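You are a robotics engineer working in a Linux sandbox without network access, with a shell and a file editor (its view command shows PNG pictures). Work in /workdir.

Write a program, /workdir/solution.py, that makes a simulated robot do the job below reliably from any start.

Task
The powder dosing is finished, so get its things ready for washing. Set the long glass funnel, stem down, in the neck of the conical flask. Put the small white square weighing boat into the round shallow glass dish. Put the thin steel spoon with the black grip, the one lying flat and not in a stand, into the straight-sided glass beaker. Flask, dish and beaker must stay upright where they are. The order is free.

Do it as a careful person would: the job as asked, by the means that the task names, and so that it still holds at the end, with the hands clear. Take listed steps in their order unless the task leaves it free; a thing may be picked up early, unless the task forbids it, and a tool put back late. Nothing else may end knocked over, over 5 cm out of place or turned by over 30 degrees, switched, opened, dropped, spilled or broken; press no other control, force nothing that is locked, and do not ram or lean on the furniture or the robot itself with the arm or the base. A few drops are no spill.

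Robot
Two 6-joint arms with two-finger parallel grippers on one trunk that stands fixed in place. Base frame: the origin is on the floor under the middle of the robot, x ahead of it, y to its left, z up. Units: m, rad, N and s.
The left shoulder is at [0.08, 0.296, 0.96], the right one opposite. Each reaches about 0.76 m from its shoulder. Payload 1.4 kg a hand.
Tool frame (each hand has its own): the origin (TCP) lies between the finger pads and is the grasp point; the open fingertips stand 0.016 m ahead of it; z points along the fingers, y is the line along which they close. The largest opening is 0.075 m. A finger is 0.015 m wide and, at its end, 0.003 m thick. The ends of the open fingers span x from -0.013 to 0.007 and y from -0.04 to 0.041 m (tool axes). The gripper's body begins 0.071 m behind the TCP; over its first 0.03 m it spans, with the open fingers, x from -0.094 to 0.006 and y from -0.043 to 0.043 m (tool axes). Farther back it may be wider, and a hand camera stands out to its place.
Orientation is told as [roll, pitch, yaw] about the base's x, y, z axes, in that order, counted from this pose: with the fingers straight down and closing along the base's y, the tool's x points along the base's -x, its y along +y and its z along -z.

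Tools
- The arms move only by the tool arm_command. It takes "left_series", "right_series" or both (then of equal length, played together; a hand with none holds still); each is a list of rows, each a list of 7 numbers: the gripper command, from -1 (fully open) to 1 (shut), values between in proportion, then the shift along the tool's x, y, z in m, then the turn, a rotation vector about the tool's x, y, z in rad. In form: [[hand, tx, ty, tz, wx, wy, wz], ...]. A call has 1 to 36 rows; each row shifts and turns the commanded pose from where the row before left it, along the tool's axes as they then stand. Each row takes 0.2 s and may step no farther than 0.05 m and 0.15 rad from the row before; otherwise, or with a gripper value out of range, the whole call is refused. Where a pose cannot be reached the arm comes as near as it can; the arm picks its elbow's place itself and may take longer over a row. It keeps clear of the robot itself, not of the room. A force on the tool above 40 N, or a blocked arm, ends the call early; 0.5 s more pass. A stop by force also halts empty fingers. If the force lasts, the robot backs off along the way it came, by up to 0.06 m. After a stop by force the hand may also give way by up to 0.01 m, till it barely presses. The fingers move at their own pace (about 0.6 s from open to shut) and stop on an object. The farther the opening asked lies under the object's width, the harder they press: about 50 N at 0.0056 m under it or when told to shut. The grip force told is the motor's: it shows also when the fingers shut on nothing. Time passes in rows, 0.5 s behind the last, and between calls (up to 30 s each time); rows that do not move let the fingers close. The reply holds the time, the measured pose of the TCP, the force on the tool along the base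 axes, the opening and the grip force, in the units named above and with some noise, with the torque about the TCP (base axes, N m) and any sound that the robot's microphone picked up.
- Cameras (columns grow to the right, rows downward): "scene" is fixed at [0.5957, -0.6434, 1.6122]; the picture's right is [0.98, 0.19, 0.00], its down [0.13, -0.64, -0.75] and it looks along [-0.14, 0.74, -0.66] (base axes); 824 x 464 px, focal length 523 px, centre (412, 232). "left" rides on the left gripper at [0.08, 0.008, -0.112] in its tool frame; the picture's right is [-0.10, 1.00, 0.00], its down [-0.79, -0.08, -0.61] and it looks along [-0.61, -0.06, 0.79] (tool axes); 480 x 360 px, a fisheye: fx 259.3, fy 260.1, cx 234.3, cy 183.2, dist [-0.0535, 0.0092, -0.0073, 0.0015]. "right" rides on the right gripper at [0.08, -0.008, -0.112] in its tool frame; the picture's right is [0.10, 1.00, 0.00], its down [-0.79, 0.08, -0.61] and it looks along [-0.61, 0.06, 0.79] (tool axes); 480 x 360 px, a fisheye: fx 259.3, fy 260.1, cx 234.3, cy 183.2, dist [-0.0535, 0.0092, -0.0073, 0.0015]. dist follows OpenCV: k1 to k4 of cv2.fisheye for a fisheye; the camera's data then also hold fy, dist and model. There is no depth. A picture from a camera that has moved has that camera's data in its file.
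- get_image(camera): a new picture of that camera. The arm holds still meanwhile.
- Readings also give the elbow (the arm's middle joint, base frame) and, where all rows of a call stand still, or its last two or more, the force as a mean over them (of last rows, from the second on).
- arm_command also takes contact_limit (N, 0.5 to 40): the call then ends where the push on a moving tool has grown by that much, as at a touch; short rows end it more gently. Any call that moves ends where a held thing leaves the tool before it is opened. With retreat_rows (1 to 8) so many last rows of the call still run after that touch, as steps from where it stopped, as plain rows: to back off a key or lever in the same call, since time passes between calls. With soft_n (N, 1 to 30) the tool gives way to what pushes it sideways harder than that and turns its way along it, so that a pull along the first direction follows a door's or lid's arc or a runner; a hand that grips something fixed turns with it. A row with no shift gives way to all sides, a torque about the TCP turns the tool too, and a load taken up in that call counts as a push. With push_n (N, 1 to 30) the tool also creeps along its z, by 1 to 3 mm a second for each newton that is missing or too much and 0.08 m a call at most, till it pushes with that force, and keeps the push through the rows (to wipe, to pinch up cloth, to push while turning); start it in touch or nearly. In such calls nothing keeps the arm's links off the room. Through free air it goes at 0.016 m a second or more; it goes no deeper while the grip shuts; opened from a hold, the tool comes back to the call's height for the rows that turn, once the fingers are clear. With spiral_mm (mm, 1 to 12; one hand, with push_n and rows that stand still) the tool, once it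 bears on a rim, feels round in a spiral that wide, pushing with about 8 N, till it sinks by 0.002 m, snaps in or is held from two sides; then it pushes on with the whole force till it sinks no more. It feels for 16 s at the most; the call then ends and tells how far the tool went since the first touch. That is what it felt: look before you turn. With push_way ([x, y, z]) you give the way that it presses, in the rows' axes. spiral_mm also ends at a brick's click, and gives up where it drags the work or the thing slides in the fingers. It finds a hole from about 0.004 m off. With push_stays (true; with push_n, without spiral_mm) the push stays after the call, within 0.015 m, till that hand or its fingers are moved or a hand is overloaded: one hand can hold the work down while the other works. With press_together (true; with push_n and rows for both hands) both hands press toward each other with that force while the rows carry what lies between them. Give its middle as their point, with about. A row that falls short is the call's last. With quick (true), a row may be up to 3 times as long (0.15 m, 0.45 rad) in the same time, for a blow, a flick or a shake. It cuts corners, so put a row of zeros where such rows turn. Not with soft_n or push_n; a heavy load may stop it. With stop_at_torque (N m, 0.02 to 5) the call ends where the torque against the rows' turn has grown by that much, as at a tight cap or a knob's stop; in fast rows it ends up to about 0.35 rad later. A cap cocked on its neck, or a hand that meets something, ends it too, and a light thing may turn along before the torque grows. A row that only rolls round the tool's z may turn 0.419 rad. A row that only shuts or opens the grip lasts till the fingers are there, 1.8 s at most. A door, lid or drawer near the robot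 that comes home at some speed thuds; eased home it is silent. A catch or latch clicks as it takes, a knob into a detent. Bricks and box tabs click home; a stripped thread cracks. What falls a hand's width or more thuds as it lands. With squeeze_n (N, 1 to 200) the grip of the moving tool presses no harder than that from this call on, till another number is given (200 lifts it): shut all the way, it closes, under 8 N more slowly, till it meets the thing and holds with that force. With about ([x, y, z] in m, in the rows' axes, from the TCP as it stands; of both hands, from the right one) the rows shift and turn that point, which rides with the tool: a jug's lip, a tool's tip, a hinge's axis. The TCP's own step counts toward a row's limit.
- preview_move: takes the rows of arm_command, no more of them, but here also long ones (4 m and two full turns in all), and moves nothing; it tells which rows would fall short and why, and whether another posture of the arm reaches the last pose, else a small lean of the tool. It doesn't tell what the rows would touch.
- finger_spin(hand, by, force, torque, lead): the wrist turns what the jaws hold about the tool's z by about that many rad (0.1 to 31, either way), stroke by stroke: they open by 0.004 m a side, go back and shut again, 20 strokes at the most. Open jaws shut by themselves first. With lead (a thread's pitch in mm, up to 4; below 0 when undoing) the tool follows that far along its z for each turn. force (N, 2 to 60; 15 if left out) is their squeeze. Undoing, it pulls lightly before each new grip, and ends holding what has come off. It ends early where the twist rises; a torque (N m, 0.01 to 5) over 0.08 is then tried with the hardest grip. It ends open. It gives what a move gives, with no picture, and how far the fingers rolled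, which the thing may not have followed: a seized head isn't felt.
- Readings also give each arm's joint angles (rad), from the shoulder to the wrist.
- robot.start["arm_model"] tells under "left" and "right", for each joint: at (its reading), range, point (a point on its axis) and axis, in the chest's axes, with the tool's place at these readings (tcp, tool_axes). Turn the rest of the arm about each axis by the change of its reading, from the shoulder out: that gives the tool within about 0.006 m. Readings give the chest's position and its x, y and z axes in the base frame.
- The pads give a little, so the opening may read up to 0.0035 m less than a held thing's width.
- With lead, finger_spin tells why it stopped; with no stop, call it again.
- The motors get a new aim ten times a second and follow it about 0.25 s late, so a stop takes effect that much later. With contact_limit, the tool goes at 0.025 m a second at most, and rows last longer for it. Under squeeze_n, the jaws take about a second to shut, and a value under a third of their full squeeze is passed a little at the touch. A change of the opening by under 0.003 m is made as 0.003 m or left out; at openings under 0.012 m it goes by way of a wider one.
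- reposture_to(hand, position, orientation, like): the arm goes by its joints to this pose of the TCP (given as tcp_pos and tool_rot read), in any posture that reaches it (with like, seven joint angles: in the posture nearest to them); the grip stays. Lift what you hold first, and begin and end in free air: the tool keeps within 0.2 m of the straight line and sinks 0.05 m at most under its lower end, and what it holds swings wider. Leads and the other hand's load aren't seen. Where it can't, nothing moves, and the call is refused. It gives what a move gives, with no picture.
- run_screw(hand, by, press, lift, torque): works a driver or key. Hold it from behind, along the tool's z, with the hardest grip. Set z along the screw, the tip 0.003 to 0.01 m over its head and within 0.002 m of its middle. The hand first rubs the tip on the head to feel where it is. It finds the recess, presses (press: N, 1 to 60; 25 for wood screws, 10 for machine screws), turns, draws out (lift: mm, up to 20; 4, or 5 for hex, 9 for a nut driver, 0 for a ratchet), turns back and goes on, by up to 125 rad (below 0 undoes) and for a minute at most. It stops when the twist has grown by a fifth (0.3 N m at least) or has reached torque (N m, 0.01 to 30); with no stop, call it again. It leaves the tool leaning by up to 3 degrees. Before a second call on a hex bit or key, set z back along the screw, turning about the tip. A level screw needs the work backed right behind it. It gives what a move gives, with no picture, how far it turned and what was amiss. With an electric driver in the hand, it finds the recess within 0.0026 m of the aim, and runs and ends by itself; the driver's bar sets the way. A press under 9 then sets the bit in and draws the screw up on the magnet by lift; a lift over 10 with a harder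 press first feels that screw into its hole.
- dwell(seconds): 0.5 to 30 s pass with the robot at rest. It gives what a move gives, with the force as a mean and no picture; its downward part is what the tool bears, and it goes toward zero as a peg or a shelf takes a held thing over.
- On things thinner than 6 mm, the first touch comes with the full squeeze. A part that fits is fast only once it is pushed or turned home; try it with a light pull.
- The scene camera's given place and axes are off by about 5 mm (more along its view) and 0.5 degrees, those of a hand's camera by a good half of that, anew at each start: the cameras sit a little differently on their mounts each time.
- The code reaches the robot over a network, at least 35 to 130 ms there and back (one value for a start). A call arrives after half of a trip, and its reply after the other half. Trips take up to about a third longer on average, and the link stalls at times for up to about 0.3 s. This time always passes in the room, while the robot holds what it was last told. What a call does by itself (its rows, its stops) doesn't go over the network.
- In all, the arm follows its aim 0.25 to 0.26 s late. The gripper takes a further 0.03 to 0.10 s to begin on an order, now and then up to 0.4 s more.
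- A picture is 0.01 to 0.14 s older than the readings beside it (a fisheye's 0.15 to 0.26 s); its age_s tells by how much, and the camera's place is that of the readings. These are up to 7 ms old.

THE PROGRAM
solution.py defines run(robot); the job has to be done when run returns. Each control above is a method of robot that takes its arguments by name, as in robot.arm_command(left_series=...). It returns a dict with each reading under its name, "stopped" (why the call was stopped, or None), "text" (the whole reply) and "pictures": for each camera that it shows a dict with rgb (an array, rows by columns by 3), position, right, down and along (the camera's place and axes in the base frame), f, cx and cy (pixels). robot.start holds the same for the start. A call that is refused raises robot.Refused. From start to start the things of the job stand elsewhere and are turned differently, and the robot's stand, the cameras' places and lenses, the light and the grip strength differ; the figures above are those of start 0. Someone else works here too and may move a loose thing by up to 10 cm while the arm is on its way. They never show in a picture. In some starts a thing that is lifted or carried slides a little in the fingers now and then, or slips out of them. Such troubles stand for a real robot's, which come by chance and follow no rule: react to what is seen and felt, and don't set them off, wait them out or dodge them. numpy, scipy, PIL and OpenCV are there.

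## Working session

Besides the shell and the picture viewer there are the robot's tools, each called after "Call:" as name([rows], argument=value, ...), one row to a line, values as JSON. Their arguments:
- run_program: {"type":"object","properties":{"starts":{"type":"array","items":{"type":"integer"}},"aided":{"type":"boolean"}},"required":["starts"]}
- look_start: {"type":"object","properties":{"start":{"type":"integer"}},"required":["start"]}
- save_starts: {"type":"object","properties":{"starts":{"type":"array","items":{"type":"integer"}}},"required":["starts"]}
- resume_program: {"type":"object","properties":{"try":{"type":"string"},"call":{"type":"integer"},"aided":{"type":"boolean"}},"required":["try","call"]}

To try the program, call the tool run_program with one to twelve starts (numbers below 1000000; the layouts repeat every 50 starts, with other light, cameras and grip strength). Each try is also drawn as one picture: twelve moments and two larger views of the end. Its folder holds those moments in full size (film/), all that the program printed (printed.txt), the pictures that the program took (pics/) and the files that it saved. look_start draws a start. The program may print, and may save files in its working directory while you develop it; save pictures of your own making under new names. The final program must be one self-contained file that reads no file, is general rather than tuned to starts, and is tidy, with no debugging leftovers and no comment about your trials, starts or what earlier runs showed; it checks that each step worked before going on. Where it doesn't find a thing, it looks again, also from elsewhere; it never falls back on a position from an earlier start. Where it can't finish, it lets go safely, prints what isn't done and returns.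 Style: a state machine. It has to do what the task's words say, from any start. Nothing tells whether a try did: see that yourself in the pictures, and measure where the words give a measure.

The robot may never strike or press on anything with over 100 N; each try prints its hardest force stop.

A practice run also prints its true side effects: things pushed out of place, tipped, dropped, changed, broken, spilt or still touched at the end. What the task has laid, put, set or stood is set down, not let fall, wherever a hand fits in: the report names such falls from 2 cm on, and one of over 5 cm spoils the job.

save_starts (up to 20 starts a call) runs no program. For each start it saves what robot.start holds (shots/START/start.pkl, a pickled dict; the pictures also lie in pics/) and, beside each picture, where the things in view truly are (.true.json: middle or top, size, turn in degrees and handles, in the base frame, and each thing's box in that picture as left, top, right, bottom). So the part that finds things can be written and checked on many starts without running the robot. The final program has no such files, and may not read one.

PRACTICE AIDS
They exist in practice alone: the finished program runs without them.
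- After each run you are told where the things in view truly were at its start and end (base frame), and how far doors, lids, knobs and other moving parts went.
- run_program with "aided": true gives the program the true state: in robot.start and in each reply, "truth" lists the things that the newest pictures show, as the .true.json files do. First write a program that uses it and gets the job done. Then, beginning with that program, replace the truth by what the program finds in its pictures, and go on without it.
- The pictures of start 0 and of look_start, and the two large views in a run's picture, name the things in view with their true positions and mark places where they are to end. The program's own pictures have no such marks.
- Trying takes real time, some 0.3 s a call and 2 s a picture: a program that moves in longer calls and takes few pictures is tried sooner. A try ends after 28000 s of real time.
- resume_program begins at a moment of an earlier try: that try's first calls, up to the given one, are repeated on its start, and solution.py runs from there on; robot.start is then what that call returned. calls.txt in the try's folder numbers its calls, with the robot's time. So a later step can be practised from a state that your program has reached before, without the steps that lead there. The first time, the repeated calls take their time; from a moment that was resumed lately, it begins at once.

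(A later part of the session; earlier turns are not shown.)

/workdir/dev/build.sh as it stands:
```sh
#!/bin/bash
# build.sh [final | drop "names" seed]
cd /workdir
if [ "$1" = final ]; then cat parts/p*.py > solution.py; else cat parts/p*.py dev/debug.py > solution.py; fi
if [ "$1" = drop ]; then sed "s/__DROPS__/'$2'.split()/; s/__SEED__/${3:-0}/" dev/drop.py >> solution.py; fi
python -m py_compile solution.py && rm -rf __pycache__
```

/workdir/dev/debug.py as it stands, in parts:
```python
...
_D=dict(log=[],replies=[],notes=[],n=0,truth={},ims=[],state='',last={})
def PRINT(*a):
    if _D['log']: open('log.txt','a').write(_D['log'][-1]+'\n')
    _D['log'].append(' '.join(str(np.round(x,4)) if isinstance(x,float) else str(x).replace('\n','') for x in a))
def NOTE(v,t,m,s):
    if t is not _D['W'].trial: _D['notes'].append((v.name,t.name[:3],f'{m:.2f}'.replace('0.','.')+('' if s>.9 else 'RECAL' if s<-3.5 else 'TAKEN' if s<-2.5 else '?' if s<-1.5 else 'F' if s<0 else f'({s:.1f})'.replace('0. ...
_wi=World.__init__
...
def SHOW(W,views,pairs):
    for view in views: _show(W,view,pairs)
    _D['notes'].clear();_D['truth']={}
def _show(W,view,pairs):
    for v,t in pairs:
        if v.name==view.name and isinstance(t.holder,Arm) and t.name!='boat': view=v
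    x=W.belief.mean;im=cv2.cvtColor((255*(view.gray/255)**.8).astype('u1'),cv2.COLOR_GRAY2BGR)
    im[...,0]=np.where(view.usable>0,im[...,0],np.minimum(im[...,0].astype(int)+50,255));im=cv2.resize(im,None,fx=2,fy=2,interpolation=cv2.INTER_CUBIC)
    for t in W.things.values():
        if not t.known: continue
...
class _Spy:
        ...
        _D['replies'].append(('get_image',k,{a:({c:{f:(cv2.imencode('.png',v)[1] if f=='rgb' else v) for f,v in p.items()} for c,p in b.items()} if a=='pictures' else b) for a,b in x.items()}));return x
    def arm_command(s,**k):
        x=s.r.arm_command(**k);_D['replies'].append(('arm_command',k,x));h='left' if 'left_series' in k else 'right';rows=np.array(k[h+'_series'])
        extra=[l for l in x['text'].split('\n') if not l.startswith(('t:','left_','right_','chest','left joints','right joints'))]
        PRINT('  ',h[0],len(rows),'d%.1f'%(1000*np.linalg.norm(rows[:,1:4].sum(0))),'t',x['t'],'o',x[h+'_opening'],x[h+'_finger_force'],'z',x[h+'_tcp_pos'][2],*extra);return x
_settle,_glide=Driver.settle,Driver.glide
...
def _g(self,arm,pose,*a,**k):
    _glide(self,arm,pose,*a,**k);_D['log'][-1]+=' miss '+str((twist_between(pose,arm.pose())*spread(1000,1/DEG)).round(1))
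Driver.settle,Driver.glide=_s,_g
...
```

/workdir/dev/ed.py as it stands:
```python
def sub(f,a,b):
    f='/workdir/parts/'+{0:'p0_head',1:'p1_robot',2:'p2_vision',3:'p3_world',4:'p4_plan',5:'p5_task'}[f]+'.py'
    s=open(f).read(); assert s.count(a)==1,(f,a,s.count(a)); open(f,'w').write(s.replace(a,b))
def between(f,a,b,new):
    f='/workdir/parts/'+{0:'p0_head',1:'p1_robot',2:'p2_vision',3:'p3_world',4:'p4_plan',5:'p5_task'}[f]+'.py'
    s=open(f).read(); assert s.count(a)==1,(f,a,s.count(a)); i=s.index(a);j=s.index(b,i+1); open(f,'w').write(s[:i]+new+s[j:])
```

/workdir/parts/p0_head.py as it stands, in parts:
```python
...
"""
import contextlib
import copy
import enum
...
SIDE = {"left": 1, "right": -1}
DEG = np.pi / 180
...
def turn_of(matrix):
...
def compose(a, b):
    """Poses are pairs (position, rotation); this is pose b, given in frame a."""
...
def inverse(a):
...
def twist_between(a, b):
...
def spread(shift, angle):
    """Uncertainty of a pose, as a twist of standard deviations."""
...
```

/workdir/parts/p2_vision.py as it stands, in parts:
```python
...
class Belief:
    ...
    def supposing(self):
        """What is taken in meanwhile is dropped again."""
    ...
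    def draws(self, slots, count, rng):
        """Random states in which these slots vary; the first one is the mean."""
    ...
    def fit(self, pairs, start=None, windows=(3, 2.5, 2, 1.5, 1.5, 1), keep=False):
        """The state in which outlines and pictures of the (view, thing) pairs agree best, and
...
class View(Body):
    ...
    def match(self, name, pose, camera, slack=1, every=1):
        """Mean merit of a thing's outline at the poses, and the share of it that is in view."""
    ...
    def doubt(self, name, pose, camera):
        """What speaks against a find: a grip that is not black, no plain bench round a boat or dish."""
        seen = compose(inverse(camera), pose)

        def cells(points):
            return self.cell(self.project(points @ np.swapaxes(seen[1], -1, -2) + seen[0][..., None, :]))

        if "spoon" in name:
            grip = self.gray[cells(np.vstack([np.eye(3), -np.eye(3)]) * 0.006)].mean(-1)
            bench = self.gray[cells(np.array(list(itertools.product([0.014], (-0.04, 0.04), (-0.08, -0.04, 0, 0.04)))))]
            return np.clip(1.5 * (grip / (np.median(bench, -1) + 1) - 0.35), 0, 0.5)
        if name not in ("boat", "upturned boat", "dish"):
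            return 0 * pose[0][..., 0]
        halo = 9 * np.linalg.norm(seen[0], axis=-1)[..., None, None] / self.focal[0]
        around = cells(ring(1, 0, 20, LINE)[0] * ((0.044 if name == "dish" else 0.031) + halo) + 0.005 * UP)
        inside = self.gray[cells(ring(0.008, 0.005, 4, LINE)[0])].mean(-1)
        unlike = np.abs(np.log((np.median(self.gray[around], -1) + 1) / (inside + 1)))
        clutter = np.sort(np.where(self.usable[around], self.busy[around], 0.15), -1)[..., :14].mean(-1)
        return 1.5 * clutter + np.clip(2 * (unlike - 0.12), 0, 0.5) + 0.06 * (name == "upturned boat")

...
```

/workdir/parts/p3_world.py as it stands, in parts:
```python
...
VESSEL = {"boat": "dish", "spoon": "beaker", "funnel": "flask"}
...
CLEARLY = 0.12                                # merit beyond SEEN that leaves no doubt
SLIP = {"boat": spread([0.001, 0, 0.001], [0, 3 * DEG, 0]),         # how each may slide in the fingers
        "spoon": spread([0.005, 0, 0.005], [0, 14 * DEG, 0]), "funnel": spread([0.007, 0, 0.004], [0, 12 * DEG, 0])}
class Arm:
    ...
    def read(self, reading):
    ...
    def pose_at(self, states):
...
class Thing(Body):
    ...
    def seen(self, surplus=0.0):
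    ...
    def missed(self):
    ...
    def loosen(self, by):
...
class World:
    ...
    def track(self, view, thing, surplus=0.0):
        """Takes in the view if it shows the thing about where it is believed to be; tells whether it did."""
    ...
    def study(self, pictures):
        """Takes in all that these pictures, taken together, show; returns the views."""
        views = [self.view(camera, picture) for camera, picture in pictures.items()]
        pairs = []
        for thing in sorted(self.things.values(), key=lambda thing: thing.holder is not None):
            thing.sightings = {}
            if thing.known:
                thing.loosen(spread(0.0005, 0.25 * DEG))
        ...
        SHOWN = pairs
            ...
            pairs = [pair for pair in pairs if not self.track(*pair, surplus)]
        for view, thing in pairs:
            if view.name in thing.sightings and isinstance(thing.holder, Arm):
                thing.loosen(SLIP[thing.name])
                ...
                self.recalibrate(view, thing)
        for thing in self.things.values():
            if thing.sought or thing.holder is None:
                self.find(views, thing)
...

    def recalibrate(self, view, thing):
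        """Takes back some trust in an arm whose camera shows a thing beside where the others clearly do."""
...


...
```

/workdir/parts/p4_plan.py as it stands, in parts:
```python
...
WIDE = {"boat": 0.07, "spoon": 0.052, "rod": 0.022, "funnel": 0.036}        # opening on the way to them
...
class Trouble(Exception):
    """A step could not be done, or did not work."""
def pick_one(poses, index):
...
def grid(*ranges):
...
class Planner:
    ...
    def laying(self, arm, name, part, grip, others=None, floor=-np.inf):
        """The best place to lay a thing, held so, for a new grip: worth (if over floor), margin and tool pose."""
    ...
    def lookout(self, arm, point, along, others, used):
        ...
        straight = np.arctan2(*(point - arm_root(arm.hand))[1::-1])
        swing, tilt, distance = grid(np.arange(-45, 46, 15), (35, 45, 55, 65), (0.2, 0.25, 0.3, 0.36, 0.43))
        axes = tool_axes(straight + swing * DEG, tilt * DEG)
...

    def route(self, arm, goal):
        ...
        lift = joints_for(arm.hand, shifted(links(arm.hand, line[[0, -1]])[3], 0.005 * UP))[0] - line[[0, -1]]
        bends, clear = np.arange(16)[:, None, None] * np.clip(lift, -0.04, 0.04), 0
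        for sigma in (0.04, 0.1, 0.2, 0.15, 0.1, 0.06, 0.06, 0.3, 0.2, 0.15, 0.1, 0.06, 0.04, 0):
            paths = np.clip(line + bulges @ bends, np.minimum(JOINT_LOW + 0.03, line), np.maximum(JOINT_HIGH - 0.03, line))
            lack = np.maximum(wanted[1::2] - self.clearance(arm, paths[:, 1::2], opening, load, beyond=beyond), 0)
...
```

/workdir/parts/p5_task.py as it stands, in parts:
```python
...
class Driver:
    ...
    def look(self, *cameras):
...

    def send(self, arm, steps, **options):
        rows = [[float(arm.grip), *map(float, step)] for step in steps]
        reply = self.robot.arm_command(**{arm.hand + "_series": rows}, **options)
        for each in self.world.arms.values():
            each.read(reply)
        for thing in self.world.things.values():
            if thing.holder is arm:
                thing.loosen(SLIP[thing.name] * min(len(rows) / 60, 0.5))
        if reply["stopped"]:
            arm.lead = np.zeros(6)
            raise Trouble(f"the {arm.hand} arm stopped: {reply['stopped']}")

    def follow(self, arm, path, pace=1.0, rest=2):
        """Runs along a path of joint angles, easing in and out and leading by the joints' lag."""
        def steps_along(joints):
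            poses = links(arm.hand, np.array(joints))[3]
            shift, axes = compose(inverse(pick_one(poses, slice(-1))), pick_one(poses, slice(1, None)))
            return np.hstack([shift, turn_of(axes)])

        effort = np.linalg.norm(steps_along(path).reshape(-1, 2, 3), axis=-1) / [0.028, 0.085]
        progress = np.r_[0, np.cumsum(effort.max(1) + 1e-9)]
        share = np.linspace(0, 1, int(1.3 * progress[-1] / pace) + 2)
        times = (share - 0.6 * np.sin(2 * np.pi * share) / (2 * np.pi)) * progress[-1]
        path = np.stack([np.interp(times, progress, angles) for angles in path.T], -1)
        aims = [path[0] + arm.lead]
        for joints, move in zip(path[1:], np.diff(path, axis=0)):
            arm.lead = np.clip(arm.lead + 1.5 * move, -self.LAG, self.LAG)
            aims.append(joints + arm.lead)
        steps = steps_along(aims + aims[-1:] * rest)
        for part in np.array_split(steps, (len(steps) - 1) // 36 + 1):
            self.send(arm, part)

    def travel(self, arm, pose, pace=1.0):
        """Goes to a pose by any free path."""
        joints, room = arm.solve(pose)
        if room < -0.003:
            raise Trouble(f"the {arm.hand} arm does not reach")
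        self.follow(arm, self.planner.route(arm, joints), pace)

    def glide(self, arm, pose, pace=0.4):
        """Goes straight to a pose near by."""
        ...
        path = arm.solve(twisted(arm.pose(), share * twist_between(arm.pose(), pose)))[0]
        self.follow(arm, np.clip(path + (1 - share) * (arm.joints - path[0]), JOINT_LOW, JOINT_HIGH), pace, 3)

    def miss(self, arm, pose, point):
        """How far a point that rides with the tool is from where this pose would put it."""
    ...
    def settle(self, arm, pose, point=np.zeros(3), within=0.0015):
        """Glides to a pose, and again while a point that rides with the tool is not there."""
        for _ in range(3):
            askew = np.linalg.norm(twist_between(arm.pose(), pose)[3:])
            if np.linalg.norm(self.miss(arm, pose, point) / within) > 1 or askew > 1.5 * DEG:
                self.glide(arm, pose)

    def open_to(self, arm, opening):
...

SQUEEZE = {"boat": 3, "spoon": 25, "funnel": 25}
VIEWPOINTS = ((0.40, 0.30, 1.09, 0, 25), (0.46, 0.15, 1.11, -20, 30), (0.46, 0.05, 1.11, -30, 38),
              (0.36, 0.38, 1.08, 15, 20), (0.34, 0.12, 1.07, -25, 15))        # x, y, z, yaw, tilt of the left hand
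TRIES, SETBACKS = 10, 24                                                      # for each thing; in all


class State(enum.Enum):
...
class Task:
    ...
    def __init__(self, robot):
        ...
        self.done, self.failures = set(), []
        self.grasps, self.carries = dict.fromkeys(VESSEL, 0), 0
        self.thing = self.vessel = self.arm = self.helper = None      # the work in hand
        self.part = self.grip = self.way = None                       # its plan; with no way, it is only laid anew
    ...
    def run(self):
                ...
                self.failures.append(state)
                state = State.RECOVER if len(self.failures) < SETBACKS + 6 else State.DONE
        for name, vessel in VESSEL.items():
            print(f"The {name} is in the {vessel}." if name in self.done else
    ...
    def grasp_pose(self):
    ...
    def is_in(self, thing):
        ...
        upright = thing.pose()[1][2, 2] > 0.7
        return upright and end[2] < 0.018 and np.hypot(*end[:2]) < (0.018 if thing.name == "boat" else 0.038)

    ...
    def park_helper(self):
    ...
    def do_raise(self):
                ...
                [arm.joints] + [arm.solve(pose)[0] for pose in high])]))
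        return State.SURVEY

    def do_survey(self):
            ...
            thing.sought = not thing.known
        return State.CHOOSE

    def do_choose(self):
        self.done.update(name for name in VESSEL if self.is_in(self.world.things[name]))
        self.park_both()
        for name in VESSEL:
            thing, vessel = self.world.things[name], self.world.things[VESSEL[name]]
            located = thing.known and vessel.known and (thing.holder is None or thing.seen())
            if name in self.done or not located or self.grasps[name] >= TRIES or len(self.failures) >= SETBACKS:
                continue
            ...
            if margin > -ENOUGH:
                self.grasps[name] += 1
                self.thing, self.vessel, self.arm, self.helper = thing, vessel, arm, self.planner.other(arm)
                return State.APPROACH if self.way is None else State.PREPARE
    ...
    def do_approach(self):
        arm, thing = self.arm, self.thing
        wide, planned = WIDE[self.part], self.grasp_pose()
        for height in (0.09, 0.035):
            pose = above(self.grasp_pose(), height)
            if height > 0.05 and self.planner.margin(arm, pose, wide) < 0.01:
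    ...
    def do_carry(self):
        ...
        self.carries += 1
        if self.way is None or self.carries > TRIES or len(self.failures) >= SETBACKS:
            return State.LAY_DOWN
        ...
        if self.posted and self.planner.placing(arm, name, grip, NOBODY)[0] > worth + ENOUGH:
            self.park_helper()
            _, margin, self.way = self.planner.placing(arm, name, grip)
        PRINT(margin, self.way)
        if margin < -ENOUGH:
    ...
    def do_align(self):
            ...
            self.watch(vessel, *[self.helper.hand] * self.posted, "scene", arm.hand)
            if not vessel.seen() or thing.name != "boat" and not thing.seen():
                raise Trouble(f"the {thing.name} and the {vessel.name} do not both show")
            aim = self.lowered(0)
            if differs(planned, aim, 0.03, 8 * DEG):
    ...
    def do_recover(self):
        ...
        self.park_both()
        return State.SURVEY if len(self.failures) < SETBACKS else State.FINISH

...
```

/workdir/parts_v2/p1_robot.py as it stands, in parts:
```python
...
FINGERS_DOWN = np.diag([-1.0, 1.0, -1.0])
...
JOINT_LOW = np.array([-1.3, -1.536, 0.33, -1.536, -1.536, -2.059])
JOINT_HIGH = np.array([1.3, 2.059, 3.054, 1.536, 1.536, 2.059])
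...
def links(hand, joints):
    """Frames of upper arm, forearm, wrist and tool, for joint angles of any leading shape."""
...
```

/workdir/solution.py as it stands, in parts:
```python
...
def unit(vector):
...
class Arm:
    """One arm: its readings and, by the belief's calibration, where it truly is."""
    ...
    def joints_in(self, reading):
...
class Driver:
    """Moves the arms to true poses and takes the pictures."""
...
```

View /workdir/dev/z.png

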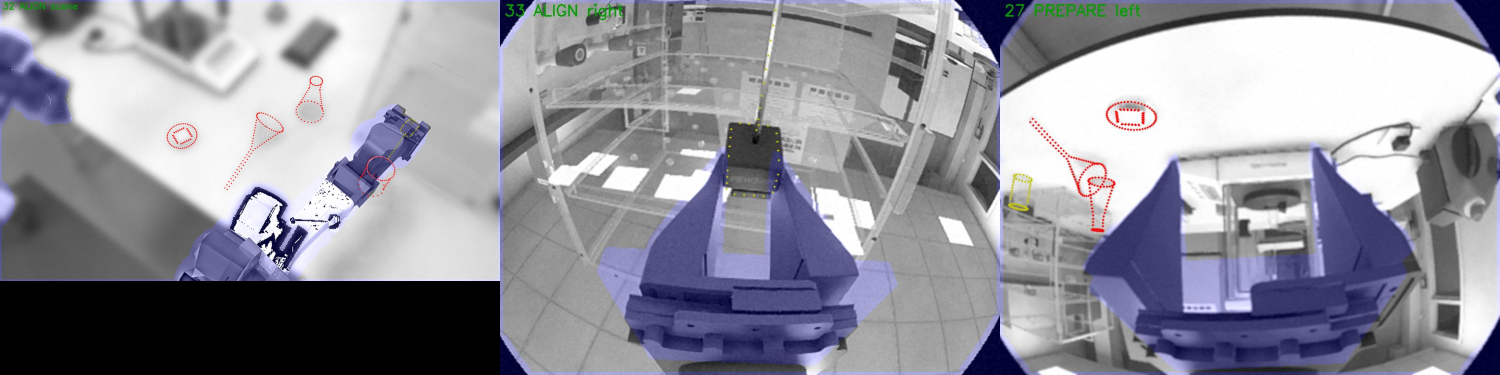

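```bash
cd /workdir; rm -rf parts_v3; cp -r parts parts_v3; cd dev; cat > e_.py <<'E'
from ed import *
# A: routes keep the elbow bent
sub(4,'''        bends, clear = np.arange(16)[:, None, None] * np.clip(lift, -0.04, 0.04), 0
''','''        bends, clear = np.arange(16)[:, None, None] * np.clip(lift, -0.04, 0.04), 0
        low = np.minimum(JOINT_LOW + [0.03, 0.03, 0.42, 0.03, 0.03, 0.03], line)      # the elbow stays well bent
''')
sub(4,"paths = np.clip(line + bulges @ bends, np.minimum(JOINT_LOW + 0.03, line), np.maximum(JOINT_HIGH - 0.03, line))",
      "paths = np.clip(line + bulges @ bends, low, np.maximum(JOINT_HIGH - 0.03, line))")
# H: lookouts from farther off
sub(4,"(0.2, 0.25, 0.3, 0.36, 0.43))","(0.2, 0.25, 0.3, 0.36, 0.43, 0.5, 0.58))")
sub(4,"swing, tilt, distance = grid(np.arange(-45, 46, 15), (35, 45, 55, 65), (0.2","swing, tilt, distance = grid(np.arange(-45, 46, 15), np.arange(35, 66, 10), (0.2")
# B, C
between(5,"    def send(self, arm, steps, **options):","    def travel(",'''    def send(self, arm, steps, **options):
        rows = [[float(arm.grip), *map(float, step)] for step in steps]
        reply = self.robot.arm_command(**{arm.hand + "_series": rows}, **options)
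        for each in self.world.arms.values():
            each.read(reply)
        for thing in self.world.things.values():
            if thing.holder is arm:
                thing.loosen(SLIP[thing.name] * min(len(rows) / 60, 0.5))
        if reply["stopped"]:
            arm.lead = np.zeros(6)
            raise Trouble(f"the {arm.hand} arm stopped: {reply['stopped']}")

    def bend_elbow(self, arm):
        """Brings back an elbow that has swung through its straight position."""
        q, s = arm.joints + (0.6 - arm.joints[2]) * np.array([0, -0.5, 1, -0.5, 0, 0]), -SIDE[arm.hand]
        position, axes = links(arm.hand, q)[3]
        arm.lead = np.zeros(6)
        arm.read(self.robot.reposture_to(
            hand=arm.hand, position=position.tolist(),
            orientation=Rotation.from_matrix(axes @ FINGERS_DOWN).as_euler("xyz").tolist(),
            like=np.array([s * q[0], q[1], 0, q[2], q[3], s * q[4] + np.pi / 2, s * q[5]]).tolist()))

    def play(self, arm, path, pace=1.0, rest=2):
        """Runs along a path of joint angles, easing in and out and leading by the joints' lag."""
        def steps_along(joints):
            poses = links(arm.hand, np.array(joints))[3]
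            shift, axes = compose(inverse(pick_one(poses, slice(-1))), pick_one(poses, slice(1, None)))
            return np.hstack([shift, turn_of(axes)])

        effort = np.linalg.norm(steps_along(path).reshape(-1, 2, 3), axis=-1) / [0.028, 0.085]
        progress = np.r_[0, np.cumsum(effort.max(1) + 1e-9)]
        share = np.linspace(0, 1, int(1.3 * progress[-1] / pace) + 2)
        times = (share - 0.6 * np.sin(2 * np.pi * share) / (2 * np.pi)) * progress[-1]
        path = np.stack([np.interp(times, progress, angles) for angles in path.T], -1)
        aims = [path[0] + arm.lead]
        for joints, move in zip(path[1:], np.diff(path, axis=0)):
            arm.lead = np.clip(arm.lead + 1.5 * move, -self.LAG, self.LAG)
            aims.append(joints + arm.lead)
        steps = steps_along(aims + aims[-1:] * rest)
        for part in np.array_split(steps, (len(steps) - 1) // 36 + 1):
            self.send(arm, part)

    def follow(self, arm, path, pace=1.0, rest=2):
        """Plays a path and tells whether the hand got on; if it is held up, it stops pushing."""
        self.play(arm, path, pace, rest)
        if arm.joints[2] < 0.25:
            self.bend_elbow(arm)
            raise Trouble(f"the {arm.hand} arm was stretched too far")
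        start, here, goal = links(arm.hand, np.array([path[0], arm.joints, path[-1]]))[3][0]
        short, come = np.linalg.norm([goal - here, here - start], axis=1)
        held_up = short > 0.03 or short > 0.007 and come < 0.2 * short
        PRINT("   short", round(1000 * short), round(1000 * come), "HELD" * held_up)
        if held_up:
            self.play(arm, np.linspace(path[-1], arm.joints, 5), pace)
        if held_up and short > 0.016:
            raise Trouble(f"the {arm.hand} arm is held up")
        return not held_up

''')
sub(5,"        self.follow(arm, np.clip(path + (1 - share) * (arm.joints - path[0]), JOINT_LOW, JOINT_HIGH), pace, 3)",
      "        path = np.clip(path + (1 - share) * (arm.joints - path[0]), JOINT_LOW - [0, 0, 0.08, 0, 0, 0], JOINT_HIGH)\n        return self.follow(arm, path, pace, 3)")
sub(5,'''            if np.linalg.norm(self.miss(arm, pose, point) / within) > 1 or askew > 1.5 * DEG:
                self.glide(arm, pose)
''','''            there = np.linalg.norm(self.miss(arm, pose, point) / within) <= 1 and askew <= 1.5 * DEG
            if there or not self.glide(arm, pose):
                return
''')
sub(5,'"""Glides to a pose, and again while a point that rides with the tool is not there."""','"""Glides to a pose, and again while a point that rides with the tool is not there and nothing is in the way."""')
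# G
sub(5,'''        return upright and end[2] < 0.018 and np.hypot(*end[:2]) < (0.018 if thing.name == "boat" else 0.038)''',
'''        return upright and end[2] < 0.018 and np.hypot(*end[:2]) < FLOOR[thing.name]''')
sub(5,'''SQUEEZE = {"boat": 3, "spoon": 25, "funnel": 25}
''','''SQUEEZE = {"boat": 3, "spoon": 25, "funnel": 25}
FLOOR = {"boat": 0.018, "spoon": 0.04, "funnel": 0.05}        # how far off the middle a lower end in its vessel may seem
''')
# I
sub(5,'''TRIES, SETBACKS = 10, 24                                                      # for each thing; in all
''','''GRASPS, SETBACKS, CARRIES = 10, 14, 5                         # the most for each thing; for each grasp
''')
sub(5,'''        self.grasps, self.carries = dict.fromkeys(VESSEL, 0), 0
''','''        self.grasps, self.setbacks, self.carries = collections.Counter(), collections.Counter(), 0
''')
sub(0,"import contextlib\n","import collections\nimport contextlib\n")
sub(5,'''                state = State.RECOVER if len(self.failures) < SETBACKS + 6 else State.DONE
''','''                self.setbacks[self.thing] += 1
                state = State.RECOVER if self.setbacks[self.thing] < SETBACKS + 6 else State.DONE
''')
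sub(5,"if name in self.done or not located or self.grasps[name] >= TRIES or len(self.failures) >= SETBACKS:",
      "if name in self.done or not located or self.grasps[thing] >= GRASPS or self.setbacks[thing] >= SETBACKS:")
sub(5,"                self.grasps[name] += 1\n","                self.grasps[thing] += 1\n")
sub(5,"if self.way is None or self.carries > TRIES or len(self.failures) >= SETBACKS:","if self.way is None or self.carries > CARRIES or self.setbacks[self.thing] >= SETBACKS:")
sub(5,"        return State.SURVEY if len(self.failures) < SETBACKS else State.FINISH","        return State.SURVEY")
# E
sub(5,'''        wide, planned = WIDE[self.part], self.grasp_pose()
''','''        wide, planned = WIDE[self.part], self.grasp_pose()
        thing.witnesses.discard(arm.hand)
''')
sub(5,'''                return State.CHOOSE
        return State.GRASP
''','''                return State.CHOOSE
        if arm.hand not in thing.witnesses and self.setbacks[thing] < 4:
            thing.sought, thing.witnesses = True, set()
            raise Trouble(f"the {thing.name} does not show under the hand")
        return State.GRASP
''')
# blind fallback
sub(5,'''            if not vessel.seen() or thing.name != "boat" and not thing.seen():
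                raise Trouble(f"the {thing.name} and the {vessel.name} do not both show")
''','''            for each in [vessel] + [thing] * (thing.name != "boat"):
                if each.missed() or not each.seen() and self.carries < 3:       # out of all sight, it goes by the grip
                    raise Trouble(f"the {each.name} does not show")
''')
# F
sub(5,'''        self.park_helper()
        _, margin, pose = self.planner.laying(''','''        self.park_helper()
        self.driver.look("scene", self.helper.hand)
        _, margin, pose = self.planner.laying(''')
# D
between(3,"        for view, thing in pairs:\n            if view.name in thing.sightings and isinstance","        for thing in self.things.values():\n            if thing.sought or",'''        for view in views:
            if view.name in self.arms:
                self.recalibrate(view)
        for view, thing in pairs:
            if thing.sightings.get(view.name, 0) < 0 and isinstance(thing.holder, Arm):
                thing.loosen(SLIP[thing.name])
                self.track(view, thing)
''')
between(3,"    def recalibrate(self, view, thing):","def NOTE",'''    def recalibrate(self, view):
        """Takes back the trust in an arm whose camera shows the things all beside their places."""
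        def merits(states, *coarse):
            camera = view.pose_at(states)
            return np.array([view.match(thing.shape, thing.pose_at(states), camera, *coarse)[0] for thing in things])

        things = [thing for thing in self.things.values()
                  if thing.known and not isinstance(thing.holder, Arm) and view.name in thing.sightings]
        if sum(thing.sightings[view.name] < 0 for thing in things) < 1 or len(things) < 2 \\
                or sum(thing.sightings[view.name] > CLEARLY for thing in things) > len(things) / 2:
            return
        slots, pairs = self.arms[view.name].slots, [(view, thing) for thing in things]
        before = merits(self.belief.mean)
        with self.belief.supposing():
            self.belief.loosen(slots, 0.8)
            states = self.belief.draws(slots, 4000, self.rng)
            fits = [self.belief.fit(pairs, states[k])[0] for k in np.argsort(-merits(states, 3, 2).sum(0))[:5]]
        state = max(fits, key=lambda state: merits(state).sum())
        gains = np.sort(merits(state) - before)
        NOTE(view, things[0], gains.sum(), -5)
        if gains.sum() > 0.3 and gains[-2] > 0.08:
            NOTE(view, things[0], gains.sum(), -4)
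            self.belief.loosen(slots, 0.8)
            self.belief.fit(pairs, state, (1.5, 1), keep=True)
            for thing in things:
                self.track(view, thing)


''')
sub(2,"return np.clip(1.5 * (grip / (np.median(bench, -1) + 1) - 0.35), 0, 0.5)","return np.clip(1.5 * (grip / (np.sort(bench, -1)[..., -3] + 1) - 0.35), 0, 0.5)")
E
python e_.py; sed -i "s/'RECAL' if s<-3.5/'gain' if s<-4.5 else 'RECAL' if s<-3.5/" debug.py
python - <<'E'
s=open('/workdir/dev/debug.py').read()
s=s.replace("""    _glide(self,arm,pose,*a,**k);_D['log'][-1]+=' miss '+str((twist_between(pose,arm.pose())*spread(1000,1/DEG)).round(1))""","""    r=_glide(self,arm,pose,*a,**k);_D['log'][-1]+=' miss '+str((twist_between(pose,arm.pose())*spread(1000,1/DEG)).round(1));return r""")
s=s.replace("""def PRINT(*a):
""","""def PRINT(*a):
    if a[0]=='   short' and _D['log']: _D['log'][-1]+=' '.join(map(str,a))[2:];return
""")
s=s.replace("""    def arm_command(s,**k):""","""    def reposture_to(s,**k):
        x=s.r.reposture_to(**k);_D['replies'].append(('arm_command',{k['hand']+'_series':[]},x));PRINT('REPOSTURE',x[k['hand']+'_joint angles']);return x
    def arm_command(s,**k):""")
open('/workdir/dev/debug.py','w').write(s)
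E
./build.sh; (python t35.py 011_start2 150 118 | cut -c1-200 | tail -22) & (python t35.py 011_start6 112 98 | cut -c1-200 | tail -14 > /tmp/o6; ) ; wait; cat /tmp/o6
```

```text
66 GRASP OFF {'funnel': array([10., 19.]), 'spoon': array([-13.,  -1.])} {'funnel': 80, 'spoon': 90}
68 GRASP OFF {'funnel': array([ 9., 20.]), 'spoon': array([-13.,  -1.])} {'funnel': 80, 'spoon': 90}
70 GRASP OFF {'funnel': array([10., 20.]), 'spoon': array([-13.,  -1.])} {'funnel': 80, 'spoon': 90}
71 GRASP OFF {'funnel': array([ 9., 21.]), 'spoon': array([-13.,  -1.])} {'funnel': 80, 'spoon': 90}
   v34 left bea .33,.02gain fla .51(.6) dis .28(.7),.05? spo .04,.02,.52F,.50F,.40?,.37?,.25TAKEN,.54 |
   v50 scene fla .49 dis .53(.4) |
   v51 left bea .28 |
   v52 right bea .42(.6),.09gain fla .28(.6) dis .28,.17,.00? |
   v53 scene bea .45 fla .56 dis .54 |
   v54 left bea .40 fla .42 |
   v55 scene bea .45 fla .56 dis .53(.6) |
   v56 right fla .54(.4) |
   v57 right fla .55(.4) |
   v58 right fla .56(.4) |
   v59 scene bea .45 fla .56 dis .52(.7) |
   v60 right fla .53(.4) |
   v61 right fla .52(.5) |
   v62 right fla .53(.5) |
   v63 scene bea .45 fla .56 dis .52(.6) |
   v64 right fla .50(.5) |
   v65 scene bea .45 fla .56 dis .54 |
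011_start2 done 55
101 GRASP OFF {'funnel': array([12., 20.]), 'spoon': array([78., -0.])} {'funnel': 80, 'spoon': 90}
   v49 right bea .30(.6),.09gain fla .60(.5) spo .23,.25,.20?,.16?,.37?,.14? |
   v50 scene bea .49 fun .54 fla .55 dis .53 spo .47(.5),.46F,.47F,.41?,.32? |
103 GRASP OFF {'funnel': array([12., 19.]), 'spoon': array([78.,  0.])} {'funnel': 80, 'spoon': 90}
   v51 right bea .29(.6),.10gain,.19? fla .59(.5) spo .25,.27,.18?,.16?,.40?,.17? |
104 GRASP OFF {'funnel': array([13., 19.]), 'spoon': array([79.,  0.])} {'funnel': 80, 'spoon': 90}
   v52 right bea .29(.4),.10gain,.16? fla .60(.4) spo .26,.19?,.18?,.23? |
106 GRASP OFF {'funnel': array([12., 18.]), 'spoon': array([75., 58.])} {'funnel': 80, 'spoon': 90}
   v53 right bea .30(.4),.28(.4),.03gain fla .60(.4) spo .27,.25,.19?,.16?,.26?,.15? |
   v54 scene bea .49 fun .54 fla .55 dis .53 spo .47(.4),.40?,.41?,.26? |
108 GRASP OFF {'funnel': array([12., 18.]), 'spoon': array([75., 58.])} {'funnel': 80, 'spoon': 90}
   v55 right bea .28(.4),.03gain,.16? fla .60(.4) spo .27,.26,.16?,.18?,.27?,.13? |
109 GRASP OFF {'funnel': array([12., 18.]), 'spoon': array([75., 57.])} {'funnel': 80, 'spoon': 90}
011_start6 done 92
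```

```bash
cd /workdir; cat parts/p*.py > solution.py; cat >> solution.py <<'E'

def run(robot):
    class A: pass
    arm=A();arm.hand='left';arm.grip=1.0;arm.lead=np.zeros(6)
    def read(r):
        arm.joints=Arm.joints_in(arm,r);print(r['left_joint angles'],r['left_tcp_pos'],r['left_tool_rot'],r['left_opening'],r.get('stopped'))
    arm.read=read;read(robot.start)
    W=A();W.arms={'left':arm};W.things={}
    d=Driver(robot,W,None);d.bend_elbow(arm)
    print(d.follow(arm,np.linspace(arm.joints,arm.joints+[0,-.3,.5,-.2,0,0],6)))
E
```

```text
(no output)
```

Call:
resume_program(try="011_start2", call=168, aided=true)

```text
start 2: the program crashed; ended at 367 s after 3 calls; force stops 0; side effects: funnel is still touched; picture: runs/012_start2/film.png
truly, at the start (base frame, m): glass funnel middle [0.495, 0.05, 0.934], turned 180.0 degrees; conical flask middle [0.692, 0.004, 0.982], turned 153.0 degrees; white weighing boat middle [0.46, 0.15, 0.915], turned 159.0 degrees; petri dish middle [0.538, 0.296, 0.917], turned -113.0 degrees; powder spoon middle [0.46, -0.15, 0.924], turned -179.0 degrees; lab beaker middle [0.587, -0.273, 0.957], turned 167.0 degrees; balance power key middle [0.677, 0.295, 0.959], slid to -0.0 (shut 0.0, open 0.002); balance front door middle [0.642, 0.47, 1.099], slid to 0.0 (shut 0.0, open 0.16)
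truly, at the end (base frame, m): glass funnel middle [0.697, -0.007, 1.129], turned 129.0 degrees; conical flask middle [0.692, 0.004, 0.982], turned 153.0 degrees; white weighing boat middle [0.538, 0.296, 0.919], turned -179.0 degrees; petri dish middle [0.538, 0.296, 0.917], turned -113.0 degrees; powder spoon middle [0.584, -0.276, 0.972], turned -135.0 degrees; lab beaker middle [0.587, -0.274, 0.957], turned 167.0 degrees; acrylic cabinet door middle [0.708, -0.332, 1.163], turned to 0.0 degrees (shut 0.0, open 100.0); glass vial middle [0.909, 0.116, 0.942], turned -16.0 degrees; glass vial middle [0.91, 0.144, 0.942], turned -53.0 degrees; glass vial middle [0.942, 0.115, 0.942], turned 95.0 degrees; glass vial middle [0.91, 0.173, 0.942], turned -90.0 degrees; glass vial middle [0.974, 0.115, 0.942], turned -154.0 degrees; middle acrylic tray middle [0.884, -0.346, 1.161], slid to 0.0 (shut 0.0, open 0.17); glass vial middle [0.975, 0.143, 0.942], turned 169.0 degrees; lower acrylic tray middle [0.884, -0.346, 1.039], slid to 0.0 (shut 0.0, open 0.17); glass vial middle [1.007, 0.114, 0.942], turned -43.0 degrees
truly, parts that move: balance power key slides from 0 (shut) to 2 (open) mm: -0 at the start, -0 to -0 on the way, -0 at the end; balance front door slides from 0 (shut) to 160 (open) mm: 0 at the start, 0 to 0 on the way, 0 at the end; acrylic cabinet door turns from 0 (shut) to 100 (open) degrees: 0 at the start, 0 to 0 on the way, 0 at the end; weighing pan slides from 0 (shut) to 3 (open) mm: 0 at the start, 0 to 0 on the way, 0 at the end; balance far door slides from 0 (shut) to 160 (open) mm: 0 at the start, 0 to 0 on the way, 0 at the end; lower acrylic tray slides from 0 (shut) to 170 (open) mm: 0 at the start, 0 to 0 on the way, 0 at the end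; middle acrylic tray slides from 0 (shut) to 170 (open) mm: 0 at the start, 0 to 0 on the way, 0 at the end; top acrylic tray slides from 0 (shut) to 170 (open) mm: 0 at the start, 0 to 0 on the way, 0 at the end
[0.443, 1.126, 0.0, 0.105, 0.209, 1.576, -0.009] [0.7048, -0.0049, 1.2002] [3.079, -1.44, 2.766] 0.0088 None
[0.443, 1.147, 0.0, 0.106, 0.288, 1.571, -0.01] [0.7075, -0.0062, 1.1651] [2.81, -1.539, 3.032] 0.0088 None
[0.442, 1.124, 0.0, 0.101, 0.375, 1.571, -0.009] [0.6995, -0.0018, 1.1626] [0.295, -1.539, -0.736] 0.0088 None
[0.443, 1.133, 0.0, 0.105, 0.452, 1.571, -0.01] [0.6969, -0.0016, 1.1363] [0.089, -1.452, -0.532] 0.0088 None
Traceback (most recent call last):
  File "solution.py", line 1651, in run
    print(d.follow(arm,np.linspace(arm.joints,arm.joints+[0,-.3,.5,-.2,0,0],6)))
          ~~~~~~~~^^^^^^^^^^^^^^^^^^^^^^^^^^^^^^^^^^^^^^^^^^^^^^^^^^^^^^^^^^^^^
  File "solution.py", line 1217, in follow
    raise Trouble(f"the {arm.hand} arm was stretched too far")
<run_path>.Trouble: the left arm was stretched too far
```

```bash
cd /workdir; cat parts/p*.py > solution.py; cat >> solution.py <<'E'

def run(robot):
    class A: pass
    arm=A();arm.hand='left';arm.grip=1.0;arm.lead=np.zeros(6)
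    def read(r):
        arm.joints=Arm.joints_in(arm,r);print(r['left_joint angles'],r['left_tcp_pos'],r['left_tool_rot'],r['left_force'],r.get('stopped'),r['t'],[l for l in r.get('text','').split('\n') if not l.startswith(('t:','left_','right_','chest'))])
    arm.read=read;read(robot.start);q0=arm.joints
    for e in (1.0,1.3):
        q, s = q0 + (e - q0[2]) * np.array([0, -0.55, 1, -0.45, 0, 0]), -1
        position, axes = links(arm.hand, q)[3];print(q,position)
        arm.read(robot.reposture_to(
            hand=arm.hand, position=position.tolist(),
            orientation=Rotation.from_matrix(axes @ FINGERS_DOWN).as_euler("xyz").tolist(),
            like=np.array([s * q[0], q[1], 0, q[2], q[3], s * q[4] + np.pi / 2, s * q[5]]).tolist()))
E
```

```text
(no output)
```

Call:
resume_program(try="011_start2", call=168, aided=true)

```text
start 2: the program ran to its end; ended at 365 s after 2 calls; force stops 0; side effects: funnel is still touched; picture: runs/013_start2/film.png
truly, at the start (base frame, m): glass funnel middle [0.495, 0.05, 0.934], turned 180.0 degrees; conical flask middle [0.692, 0.004, 0.982], turned 153.0 degrees; white weighing boat middle [0.46, 0.15, 0.915], turned 159.0 degrees; petri dish middle [0.538, 0.296, 0.917], turned -113.0 degrees; powder spoon middle [0.46, -0.15, 0.924], turned -179.0 degrees; lab beaker middle [0.587, -0.273, 0.957], turned 167.0 degrees; balance power key middle [0.677, 0.295, 0.959], slid to -0.0 (shut 0.0, open 0.002); balance front door middle [0.642, 0.47, 1.099], slid to 0.0 (shut 0.0, open 0.16)
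truly, at the end (base frame, m): glass funnel middle [0.701, -0.01, 1.164], turned 132.0 degrees; conical flask middle [0.692, 0.004, 0.982], turned 153.0 degrees; white weighing boat middle [0.538, 0.296, 0.919], turned -179.0 degrees; petri dish middle [0.538, 0.296, 0.917], turned -113.0 degrees; powder spoon middle [0.584, -0.276, 0.972], turned -135.0 degrees; lab beaker middle [0.587, -0.274, 0.957], turned 167.0 degrees; acrylic cabinet door middle [0.708, -0.332, 1.163], turned to 0.0 degrees (shut 0.0, open 100.0); glass vial middle [0.909, 0.116, 0.942], turned -16.0 degrees; glass vial middle [0.91, 0.144, 0.942], turned -53.0 degrees; glass vial middle [0.942, 0.115, 0.942], turned 95.0 degrees; glass vial middle [0.91, 0.173, 0.942], turned -90.0 degrees; glass vial middle [0.942, 0.144, 0.942], turned 58.0 degrees; middle acrylic tray middle [0.884, -0.346, 1.161], slid to 0.0 (shut 0.0, open 0.17); glass vial middle [0.974, 0.115, 0.942], turned -154.0 degrees; glass vial middle [0.943, 0.172, 0.942], turned 21.0 degrees; lower acrylic tray middle [0.884, -0.346, 1.039], slid to 0.0 (shut 0.0, open 0.17)
truly, parts that move: balance power key slides from 0 (shut) to 2 (open) mm: -0 at the start, -0 to -0 on the way, -0 at the end; balance front door slides from 0 (shut) to 160 (open) mm: 0 at the start, 0 to 0 on the way, 0 at the end; acrylic cabinet door turns from 0 (shut) to 100 (open) degrees: 0 at the start, 0 to 0 on the way, 0 at the end; middle acrylic tray slides from 0 (shut) to 170 (open) mm: 0 at the start, 0 to 0 on the way, 0 at the end; lower acrylic tray slides from 0 (shut) to 170 (open) mm: 0 at the start, 0 to 0 on the way, 0 at the end; top acrylic tray slides from 0 (shut) to 170 (open) mm: 0 at the start, 0 to 0 on the way, 0 at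 the end
[0.443, 1.126, 0.0, 0.105, 0.209, 1.576, -0.009] [0.7048, -0.0049, 1.2002] [3.079, -1.44, 2.766] [19.1, -9.0, 13.9] None 363.2 ["left joints allow a turn about the tool's z of: [1.92, -1.92]", 'stops so far: 1']
[-0.443       0.63375     1.         -0.19375    -0.00520367  0.009     ] [0.66469402 0.01449924 1.20493309]
[0.443, 1.122, 0.0, 0.101, 0.339, 1.574, -0.01] [0.7007, -0.003, 1.1717] [2.138, -1.559, -2.578] [17.0, -8.1, 8.6] None 364.2 ['stops so far: 1']
[-0.443       0.46875     1.3        -0.32875    -0.00520367  0.009     ] [0.63457272 0.02879032 1.19389993]
[0.443, 1.122, 0.0, 0.101, 0.339, 1.574, -0.01] [0.7007, -0.0029, 1.1717] [2.147, -1.559, -2.586] [17.3, -8.4, 8.3] None 365.2 ['stops so far: 1']
```

```bash
cd /workdir; cat parts/p*.py > solution.py; cat >> solution.py <<'E'

def run(robot):
    class A: pass
    arm=A();arm.hand='left';arm.grip=1.0;arm.lead=np.zeros(6)
    def read(r):
        arm.joints=Arm.joints_in(arm,r);print(r['left_joint angles'],r['left_tcp_pos'],r.get('stopped'),r['t'],[l for l in r.get('text','').split('\n') if not l.startswith(('t:','left','right_','chest','stops'))])
    arm.read=read;read(robot.start);q0=arm.joints
    W=A();W.arms={'left':arm};W.things={};d=Driver(robot,W,None)
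    print(robot.start['arm_model']['left'] if 'arm_model' in robot.start else '')
    def radial(m,n,**k):
        p,R=links('left',arm.joints)[3];f=links('left',arm.joints);way=R.T@unit(f[2][0]-f[0][0])
        d.send(arm,[np.r_[way*m/n,0,0,0]]*n,**k)
    for out,back,n in ((0.01,-0.04,1),(0.04,-0.05,1),(0.02,-.08,2)):
        try:
            radial(out,2);radial(back,n)
        except Trouble as t: print(t)
        if arm.joints[2]>.4: return
    q=np.array([-.4,.3,1.3,-.1,0,0]);s=-1
    position, axes = links(arm.hand, q)[3];print(q,position)
    arm.read(robot.reposture_to(hand=arm.hand, position=position.tolist(),orientation=Rotation.from_matrix(axes @ FINGERS_DOWN).as_euler("xyz").tolist()))
E
```

```text
(no output)
```

Call:
resume_program(try="011_start2", call=168, aided=false)

```text
start 2: the program ran to its end; ended at 365 s after 2 calls; force stops 0; side effects: funnel is still touched; picture: runs/014_start2/film.png
truly, at the start (base frame, m): glass funnel middle [0.495, 0.05, 0.934], turned 180.0 degrees; conical flask middle [0.692, 0.004, 0.982], turned 153.0 degrees; white weighing boat middle [0.46, 0.15, 0.915], turned 159.0 degrees; petri dish middle [0.538, 0.296, 0.917], turned -113.0 degrees; powder spoon middle [0.46, -0.15, 0.924], turned -179.0 degrees; lab beaker middle [0.587, -0.273, 0.957], turned 167.0 degrees; balance power key middle [0.677, 0.295, 0.959], slid to -0.0 (shut 0.0, open 0.002); balance front door middle [0.642, 0.47, 1.099], slid to 0.0 (shut 0.0, open 0.16)
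truly, at the end (base frame, m): glass funnel middle [0.675, 0.008, 1.176], turned 130.0 degrees; conical flask middle [0.692, 0.004, 0.982], turned 153.0 degrees; white weighing boat middle [0.538, 0.296, 0.919], turned -179.0 degrees; petri dish middle [0.538, 0.296, 0.917], turned -113.0 degrees; powder spoon middle [0.584, -0.276, 0.972], turned -135.0 degrees; lab beaker middle [0.587, -0.274, 0.957], turned 167.0 degrees; acrylic cabinet door middle [0.708, -0.332, 1.163], turned to 0.0 degrees (shut 0.0, open 100.0); glass vial middle [0.909, 0.116, 0.942], turned -16.0 degrees; glass vial middle [0.91, 0.144, 0.942], turned -53.0 degrees; middle acrylic tray middle [0.884, -0.346, 1.161], slid to 0.0 (shut 0.0, open 0.17); glass vial middle [0.91, 0.173, 0.942], turned -90.0 degrees; glass vial middle [0.942, 0.115, 0.942], turned 95.0 degrees; lower acrylic tray middle [0.884, -0.346, 1.039], slid to 0.0 (shut 0.0, open 0.17); glass vial middle [0.942, 0.144, 0.942], turned 58.0 degrees; glass vial middle [0.943, 0.172, 0.942], turned 21.0 degrees; top acrylic tray middle [0.884, -0.346, 1.279], slid to 0.0 (shut 0.0, open 0.17)
truly, parts that move: balance power key slides from 0 (shut) to 2 (open) mm: -0 at the start, -0 to -0 on the way, -0 at the end; balance front door slides from 0 (shut) to 160 (open) mm: 0 at the start, 0 to 0 on the way, 0 at the end; acrylic cabinet door turns from 0 (shut) to 100 (open) degrees: 0 at the start, 0 to 0 on the way, 0 at the end; middle acrylic tray slides from 0 (shut) to 170 (open) mm: 0 at the start, 0 to 0 on the way, 0 at the end; lower acrylic tray slides from 0 (shut) to 170 (open) mm: 0 at the start, 0 to 0 on the way, 0 at the end; top acrylic tray slides from 0 (shut) to 170 (open) mm: 0 at the start, 0 to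 0 on the way, 0 at the end
[0.44, 0.815, 0.0, 0.745, -0.225, 1.578, -0.016] [0.6945, 0.0031, 1.2175] None 363.2 []
{'at': [-0.00541, 0.08517, 0.0, 1.52612, 1.53118, 1.57603, -0.00332], 'range': [[-2.58309, 3.01942], [-1.53589, 2.05949], [0.0, 0.0], [0.03491, 3.05433], [-1.53589, 1.53589], [0.03491, 3.10669], [-2.05949, 2.05949]], 'point': [[0.06, 0.3, -0.0409], [0.08, 0.3001, 0.0], [0.08, 0.3001, 0.0], [0.1024, 0.3002, 0.263], [0.3497, 0.3015, 0.3131], [0.3891, 0.3018, 0.239], [0.3496, 0.3017, 0.2038]], 'axis': [[0.0, 0.0, -1.0], [-0.0054, 1.0, 0.0], [0.0, 0.0, 0.0], [-0.0054, 1.0, 0.0], [-0.0054, 1.0, 0.0], [1.0, 0.0054, -0.0008], [0.0009, -0.0053, 1.0]], 'slides': [False, False, False, False, False, False, False], 'tcp': [0.3055, 0.3023, 0.0728], 'tool_axes': [[-1.0, -0.0021, 0.0009], [-0.0021, 1.0, 0.0053], [-0.0009, 0.0053, -1.0]]}
[0.44, 0.881, 0.0, 0.576, -0.155, 1.576, -0.017] [0.6973, 0.0018, 1.237] None 364.2 []
[0.435, 0.667, 0.0, 1.114, -0.419, 1.571, -0.017] [0.6768, 0.0142, 1.1817] None 365.0 []
```

```bash
cd /workdir; sed -i "/print(robot.start\['arm_model'\]/d" solution.py; tail -3 solution.py | cut -c1-100
```

```text
    q=np.array([-.4,.3,1.3,-.1,0,0]);s=-1
    position, axes = links(arm.hand, q)[3];print(q,position)
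    arm.read(robot.reposture_to(hand=arm.hand, position=position.tolist(),orientation=Rotation.from_
```

Call:
resume_program(try="011_start2", call=168, aided=true)

```text
start 2: the program ran to its end; ended at 370 s after 7 calls; force stops 0; side effects: funnel is still touched; picture: runs/015_start2/film.png
truly, at the start (base frame, m): glass funnel middle [0.495, 0.05, 0.934], turned 180.0 degrees; conical flask middle [0.692, 0.004, 0.982], turned 153.0 degrees; white weighing boat middle [0.46, 0.15, 0.915], turned 159.0 degrees; petri dish middle [0.538, 0.296, 0.917], turned -113.0 degrees; powder spoon middle [0.46, -0.15, 0.924], turned -179.0 degrees; lab beaker middle [0.587, -0.273, 0.957], turned 167.0 degrees; balance power key middle [0.677, 0.295, 0.959], slid to -0.0 (shut 0.0, open 0.002); balance front door middle [0.642, 0.47, 1.099], slid to 0.0 (shut 0.0, open 0.16)
truly, at the end (base frame, m): glass funnel middle [0.674, 0.017, 1.191], turned 125.0 degrees; conical flask middle [0.692, 0.004, 0.982], turned 153.0 degrees; white weighing boat middle [0.538, 0.296, 0.919], turned -179.0 degrees; petri dish middle [0.538, 0.296, 0.917], turned -113.0 degrees; powder spoon middle [0.584, -0.276, 0.972], turned -135.0 degrees; lab beaker middle [0.587, -0.274, 0.957], turned 167.0 degrees; acrylic cabinet door middle [0.708, -0.332, 1.163], turned to 0.0 degrees (shut 0.0, open 100.0); glass vial middle [0.909, 0.116, 0.942], turned -16.0 degrees; middle acrylic tray middle [0.884, -0.346, 1.161], slid to 0.0 (shut 0.0, open 0.17); glass vial middle [0.91, 0.144, 0.942], turned -53.0 degrees; lower acrylic tray middle [0.884, -0.346, 1.039], slid to 0.0 (shut 0.0, open 0.17); glass vial middle [0.91, 0.173, 0.942], turned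 -90.0 degrees; glass vial middle [0.942, 0.115, 0.942], turned 95.0 degrees; glass vial middle [0.942, 0.144, 0.942], turned 58.0 degrees; top acrylic tray middle [0.884, -0.346, 1.279], slid to 0.0 (shut 0.0, open 0.17); glass vial middle [0.943, 0.172, 0.942], turned 21.0 degrees
truly, parts that move: balance power key slides from 0 (shut) to 2 (open) mm: -0 at the start, -0 to -0 on the way, -0 at the end; balance front door slides from 0 (shut) to 160 (open) mm: 0 at the start, 0 to 0 on the way, 0 at the end; acrylic cabinet door turns from 0 (shut) to 100 (open) degrees: 0 at the start, 0 to 0 on the way, 0 at the end; middle acrylic tray slides from 0 (shut) to 170 (open) mm: 0 at the start, 0 to 0 on the way, 0 at the end; lower acrylic tray slides from 0 (shut) to 170 (open) mm: 0 at the start, 0 to 0 on the way, 0 at the end; top acrylic tray slides from 0 (shut) to 170 (open) mm: 0 at the start, 0 to 0 on the way, 0 at the end
[0.443, 1.126, 0.0, 0.105, 0.209, 1.576, -0.009] [0.7048, -0.005, 1.2002] None 363.2 []
[0.438, 1.14, 0.0, 0.106, 0.166, 1.567, -0.014] [0.7098, -0.0038, 1.1997] None 364.2 []
[0.438, 1.14, 0.0, 0.106, 0.166, 1.567, -0.014] [0.7098, -0.0038, 1.1997] None 365.0 []
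[0.436, 1.147, 0.0, 0.106, 0.15, 1.566, -0.014] [0.7117, -0.0039, 1.1988] None 366.1 []
[0.436, 1.147, 0.0, 0.106, 0.15, 1.566, -0.014] [0.7118, -0.0034, 1.1992] None 366.9 []
[0.435, 1.147, 0.0, 0.106, 0.15, 1.566, -0.014] [0.7116, -0.0034, 1.1989] None 367.9 []
[0.435, 1.147, 0.0, 0.106, 0.15, 1.566, -0.014] [0.7116, -0.0034, 1.1988] None 368.9 []
[-0.4  0.3  1.3 -0.1  0.   0. ] [0.60119248 0.07118749 1.23814481]
[0.421, 1.019, 0.0, 0.094, 0.536, 1.564, -0.012] [0.675, 0.0241, 1.1978] None 370.0 []
```

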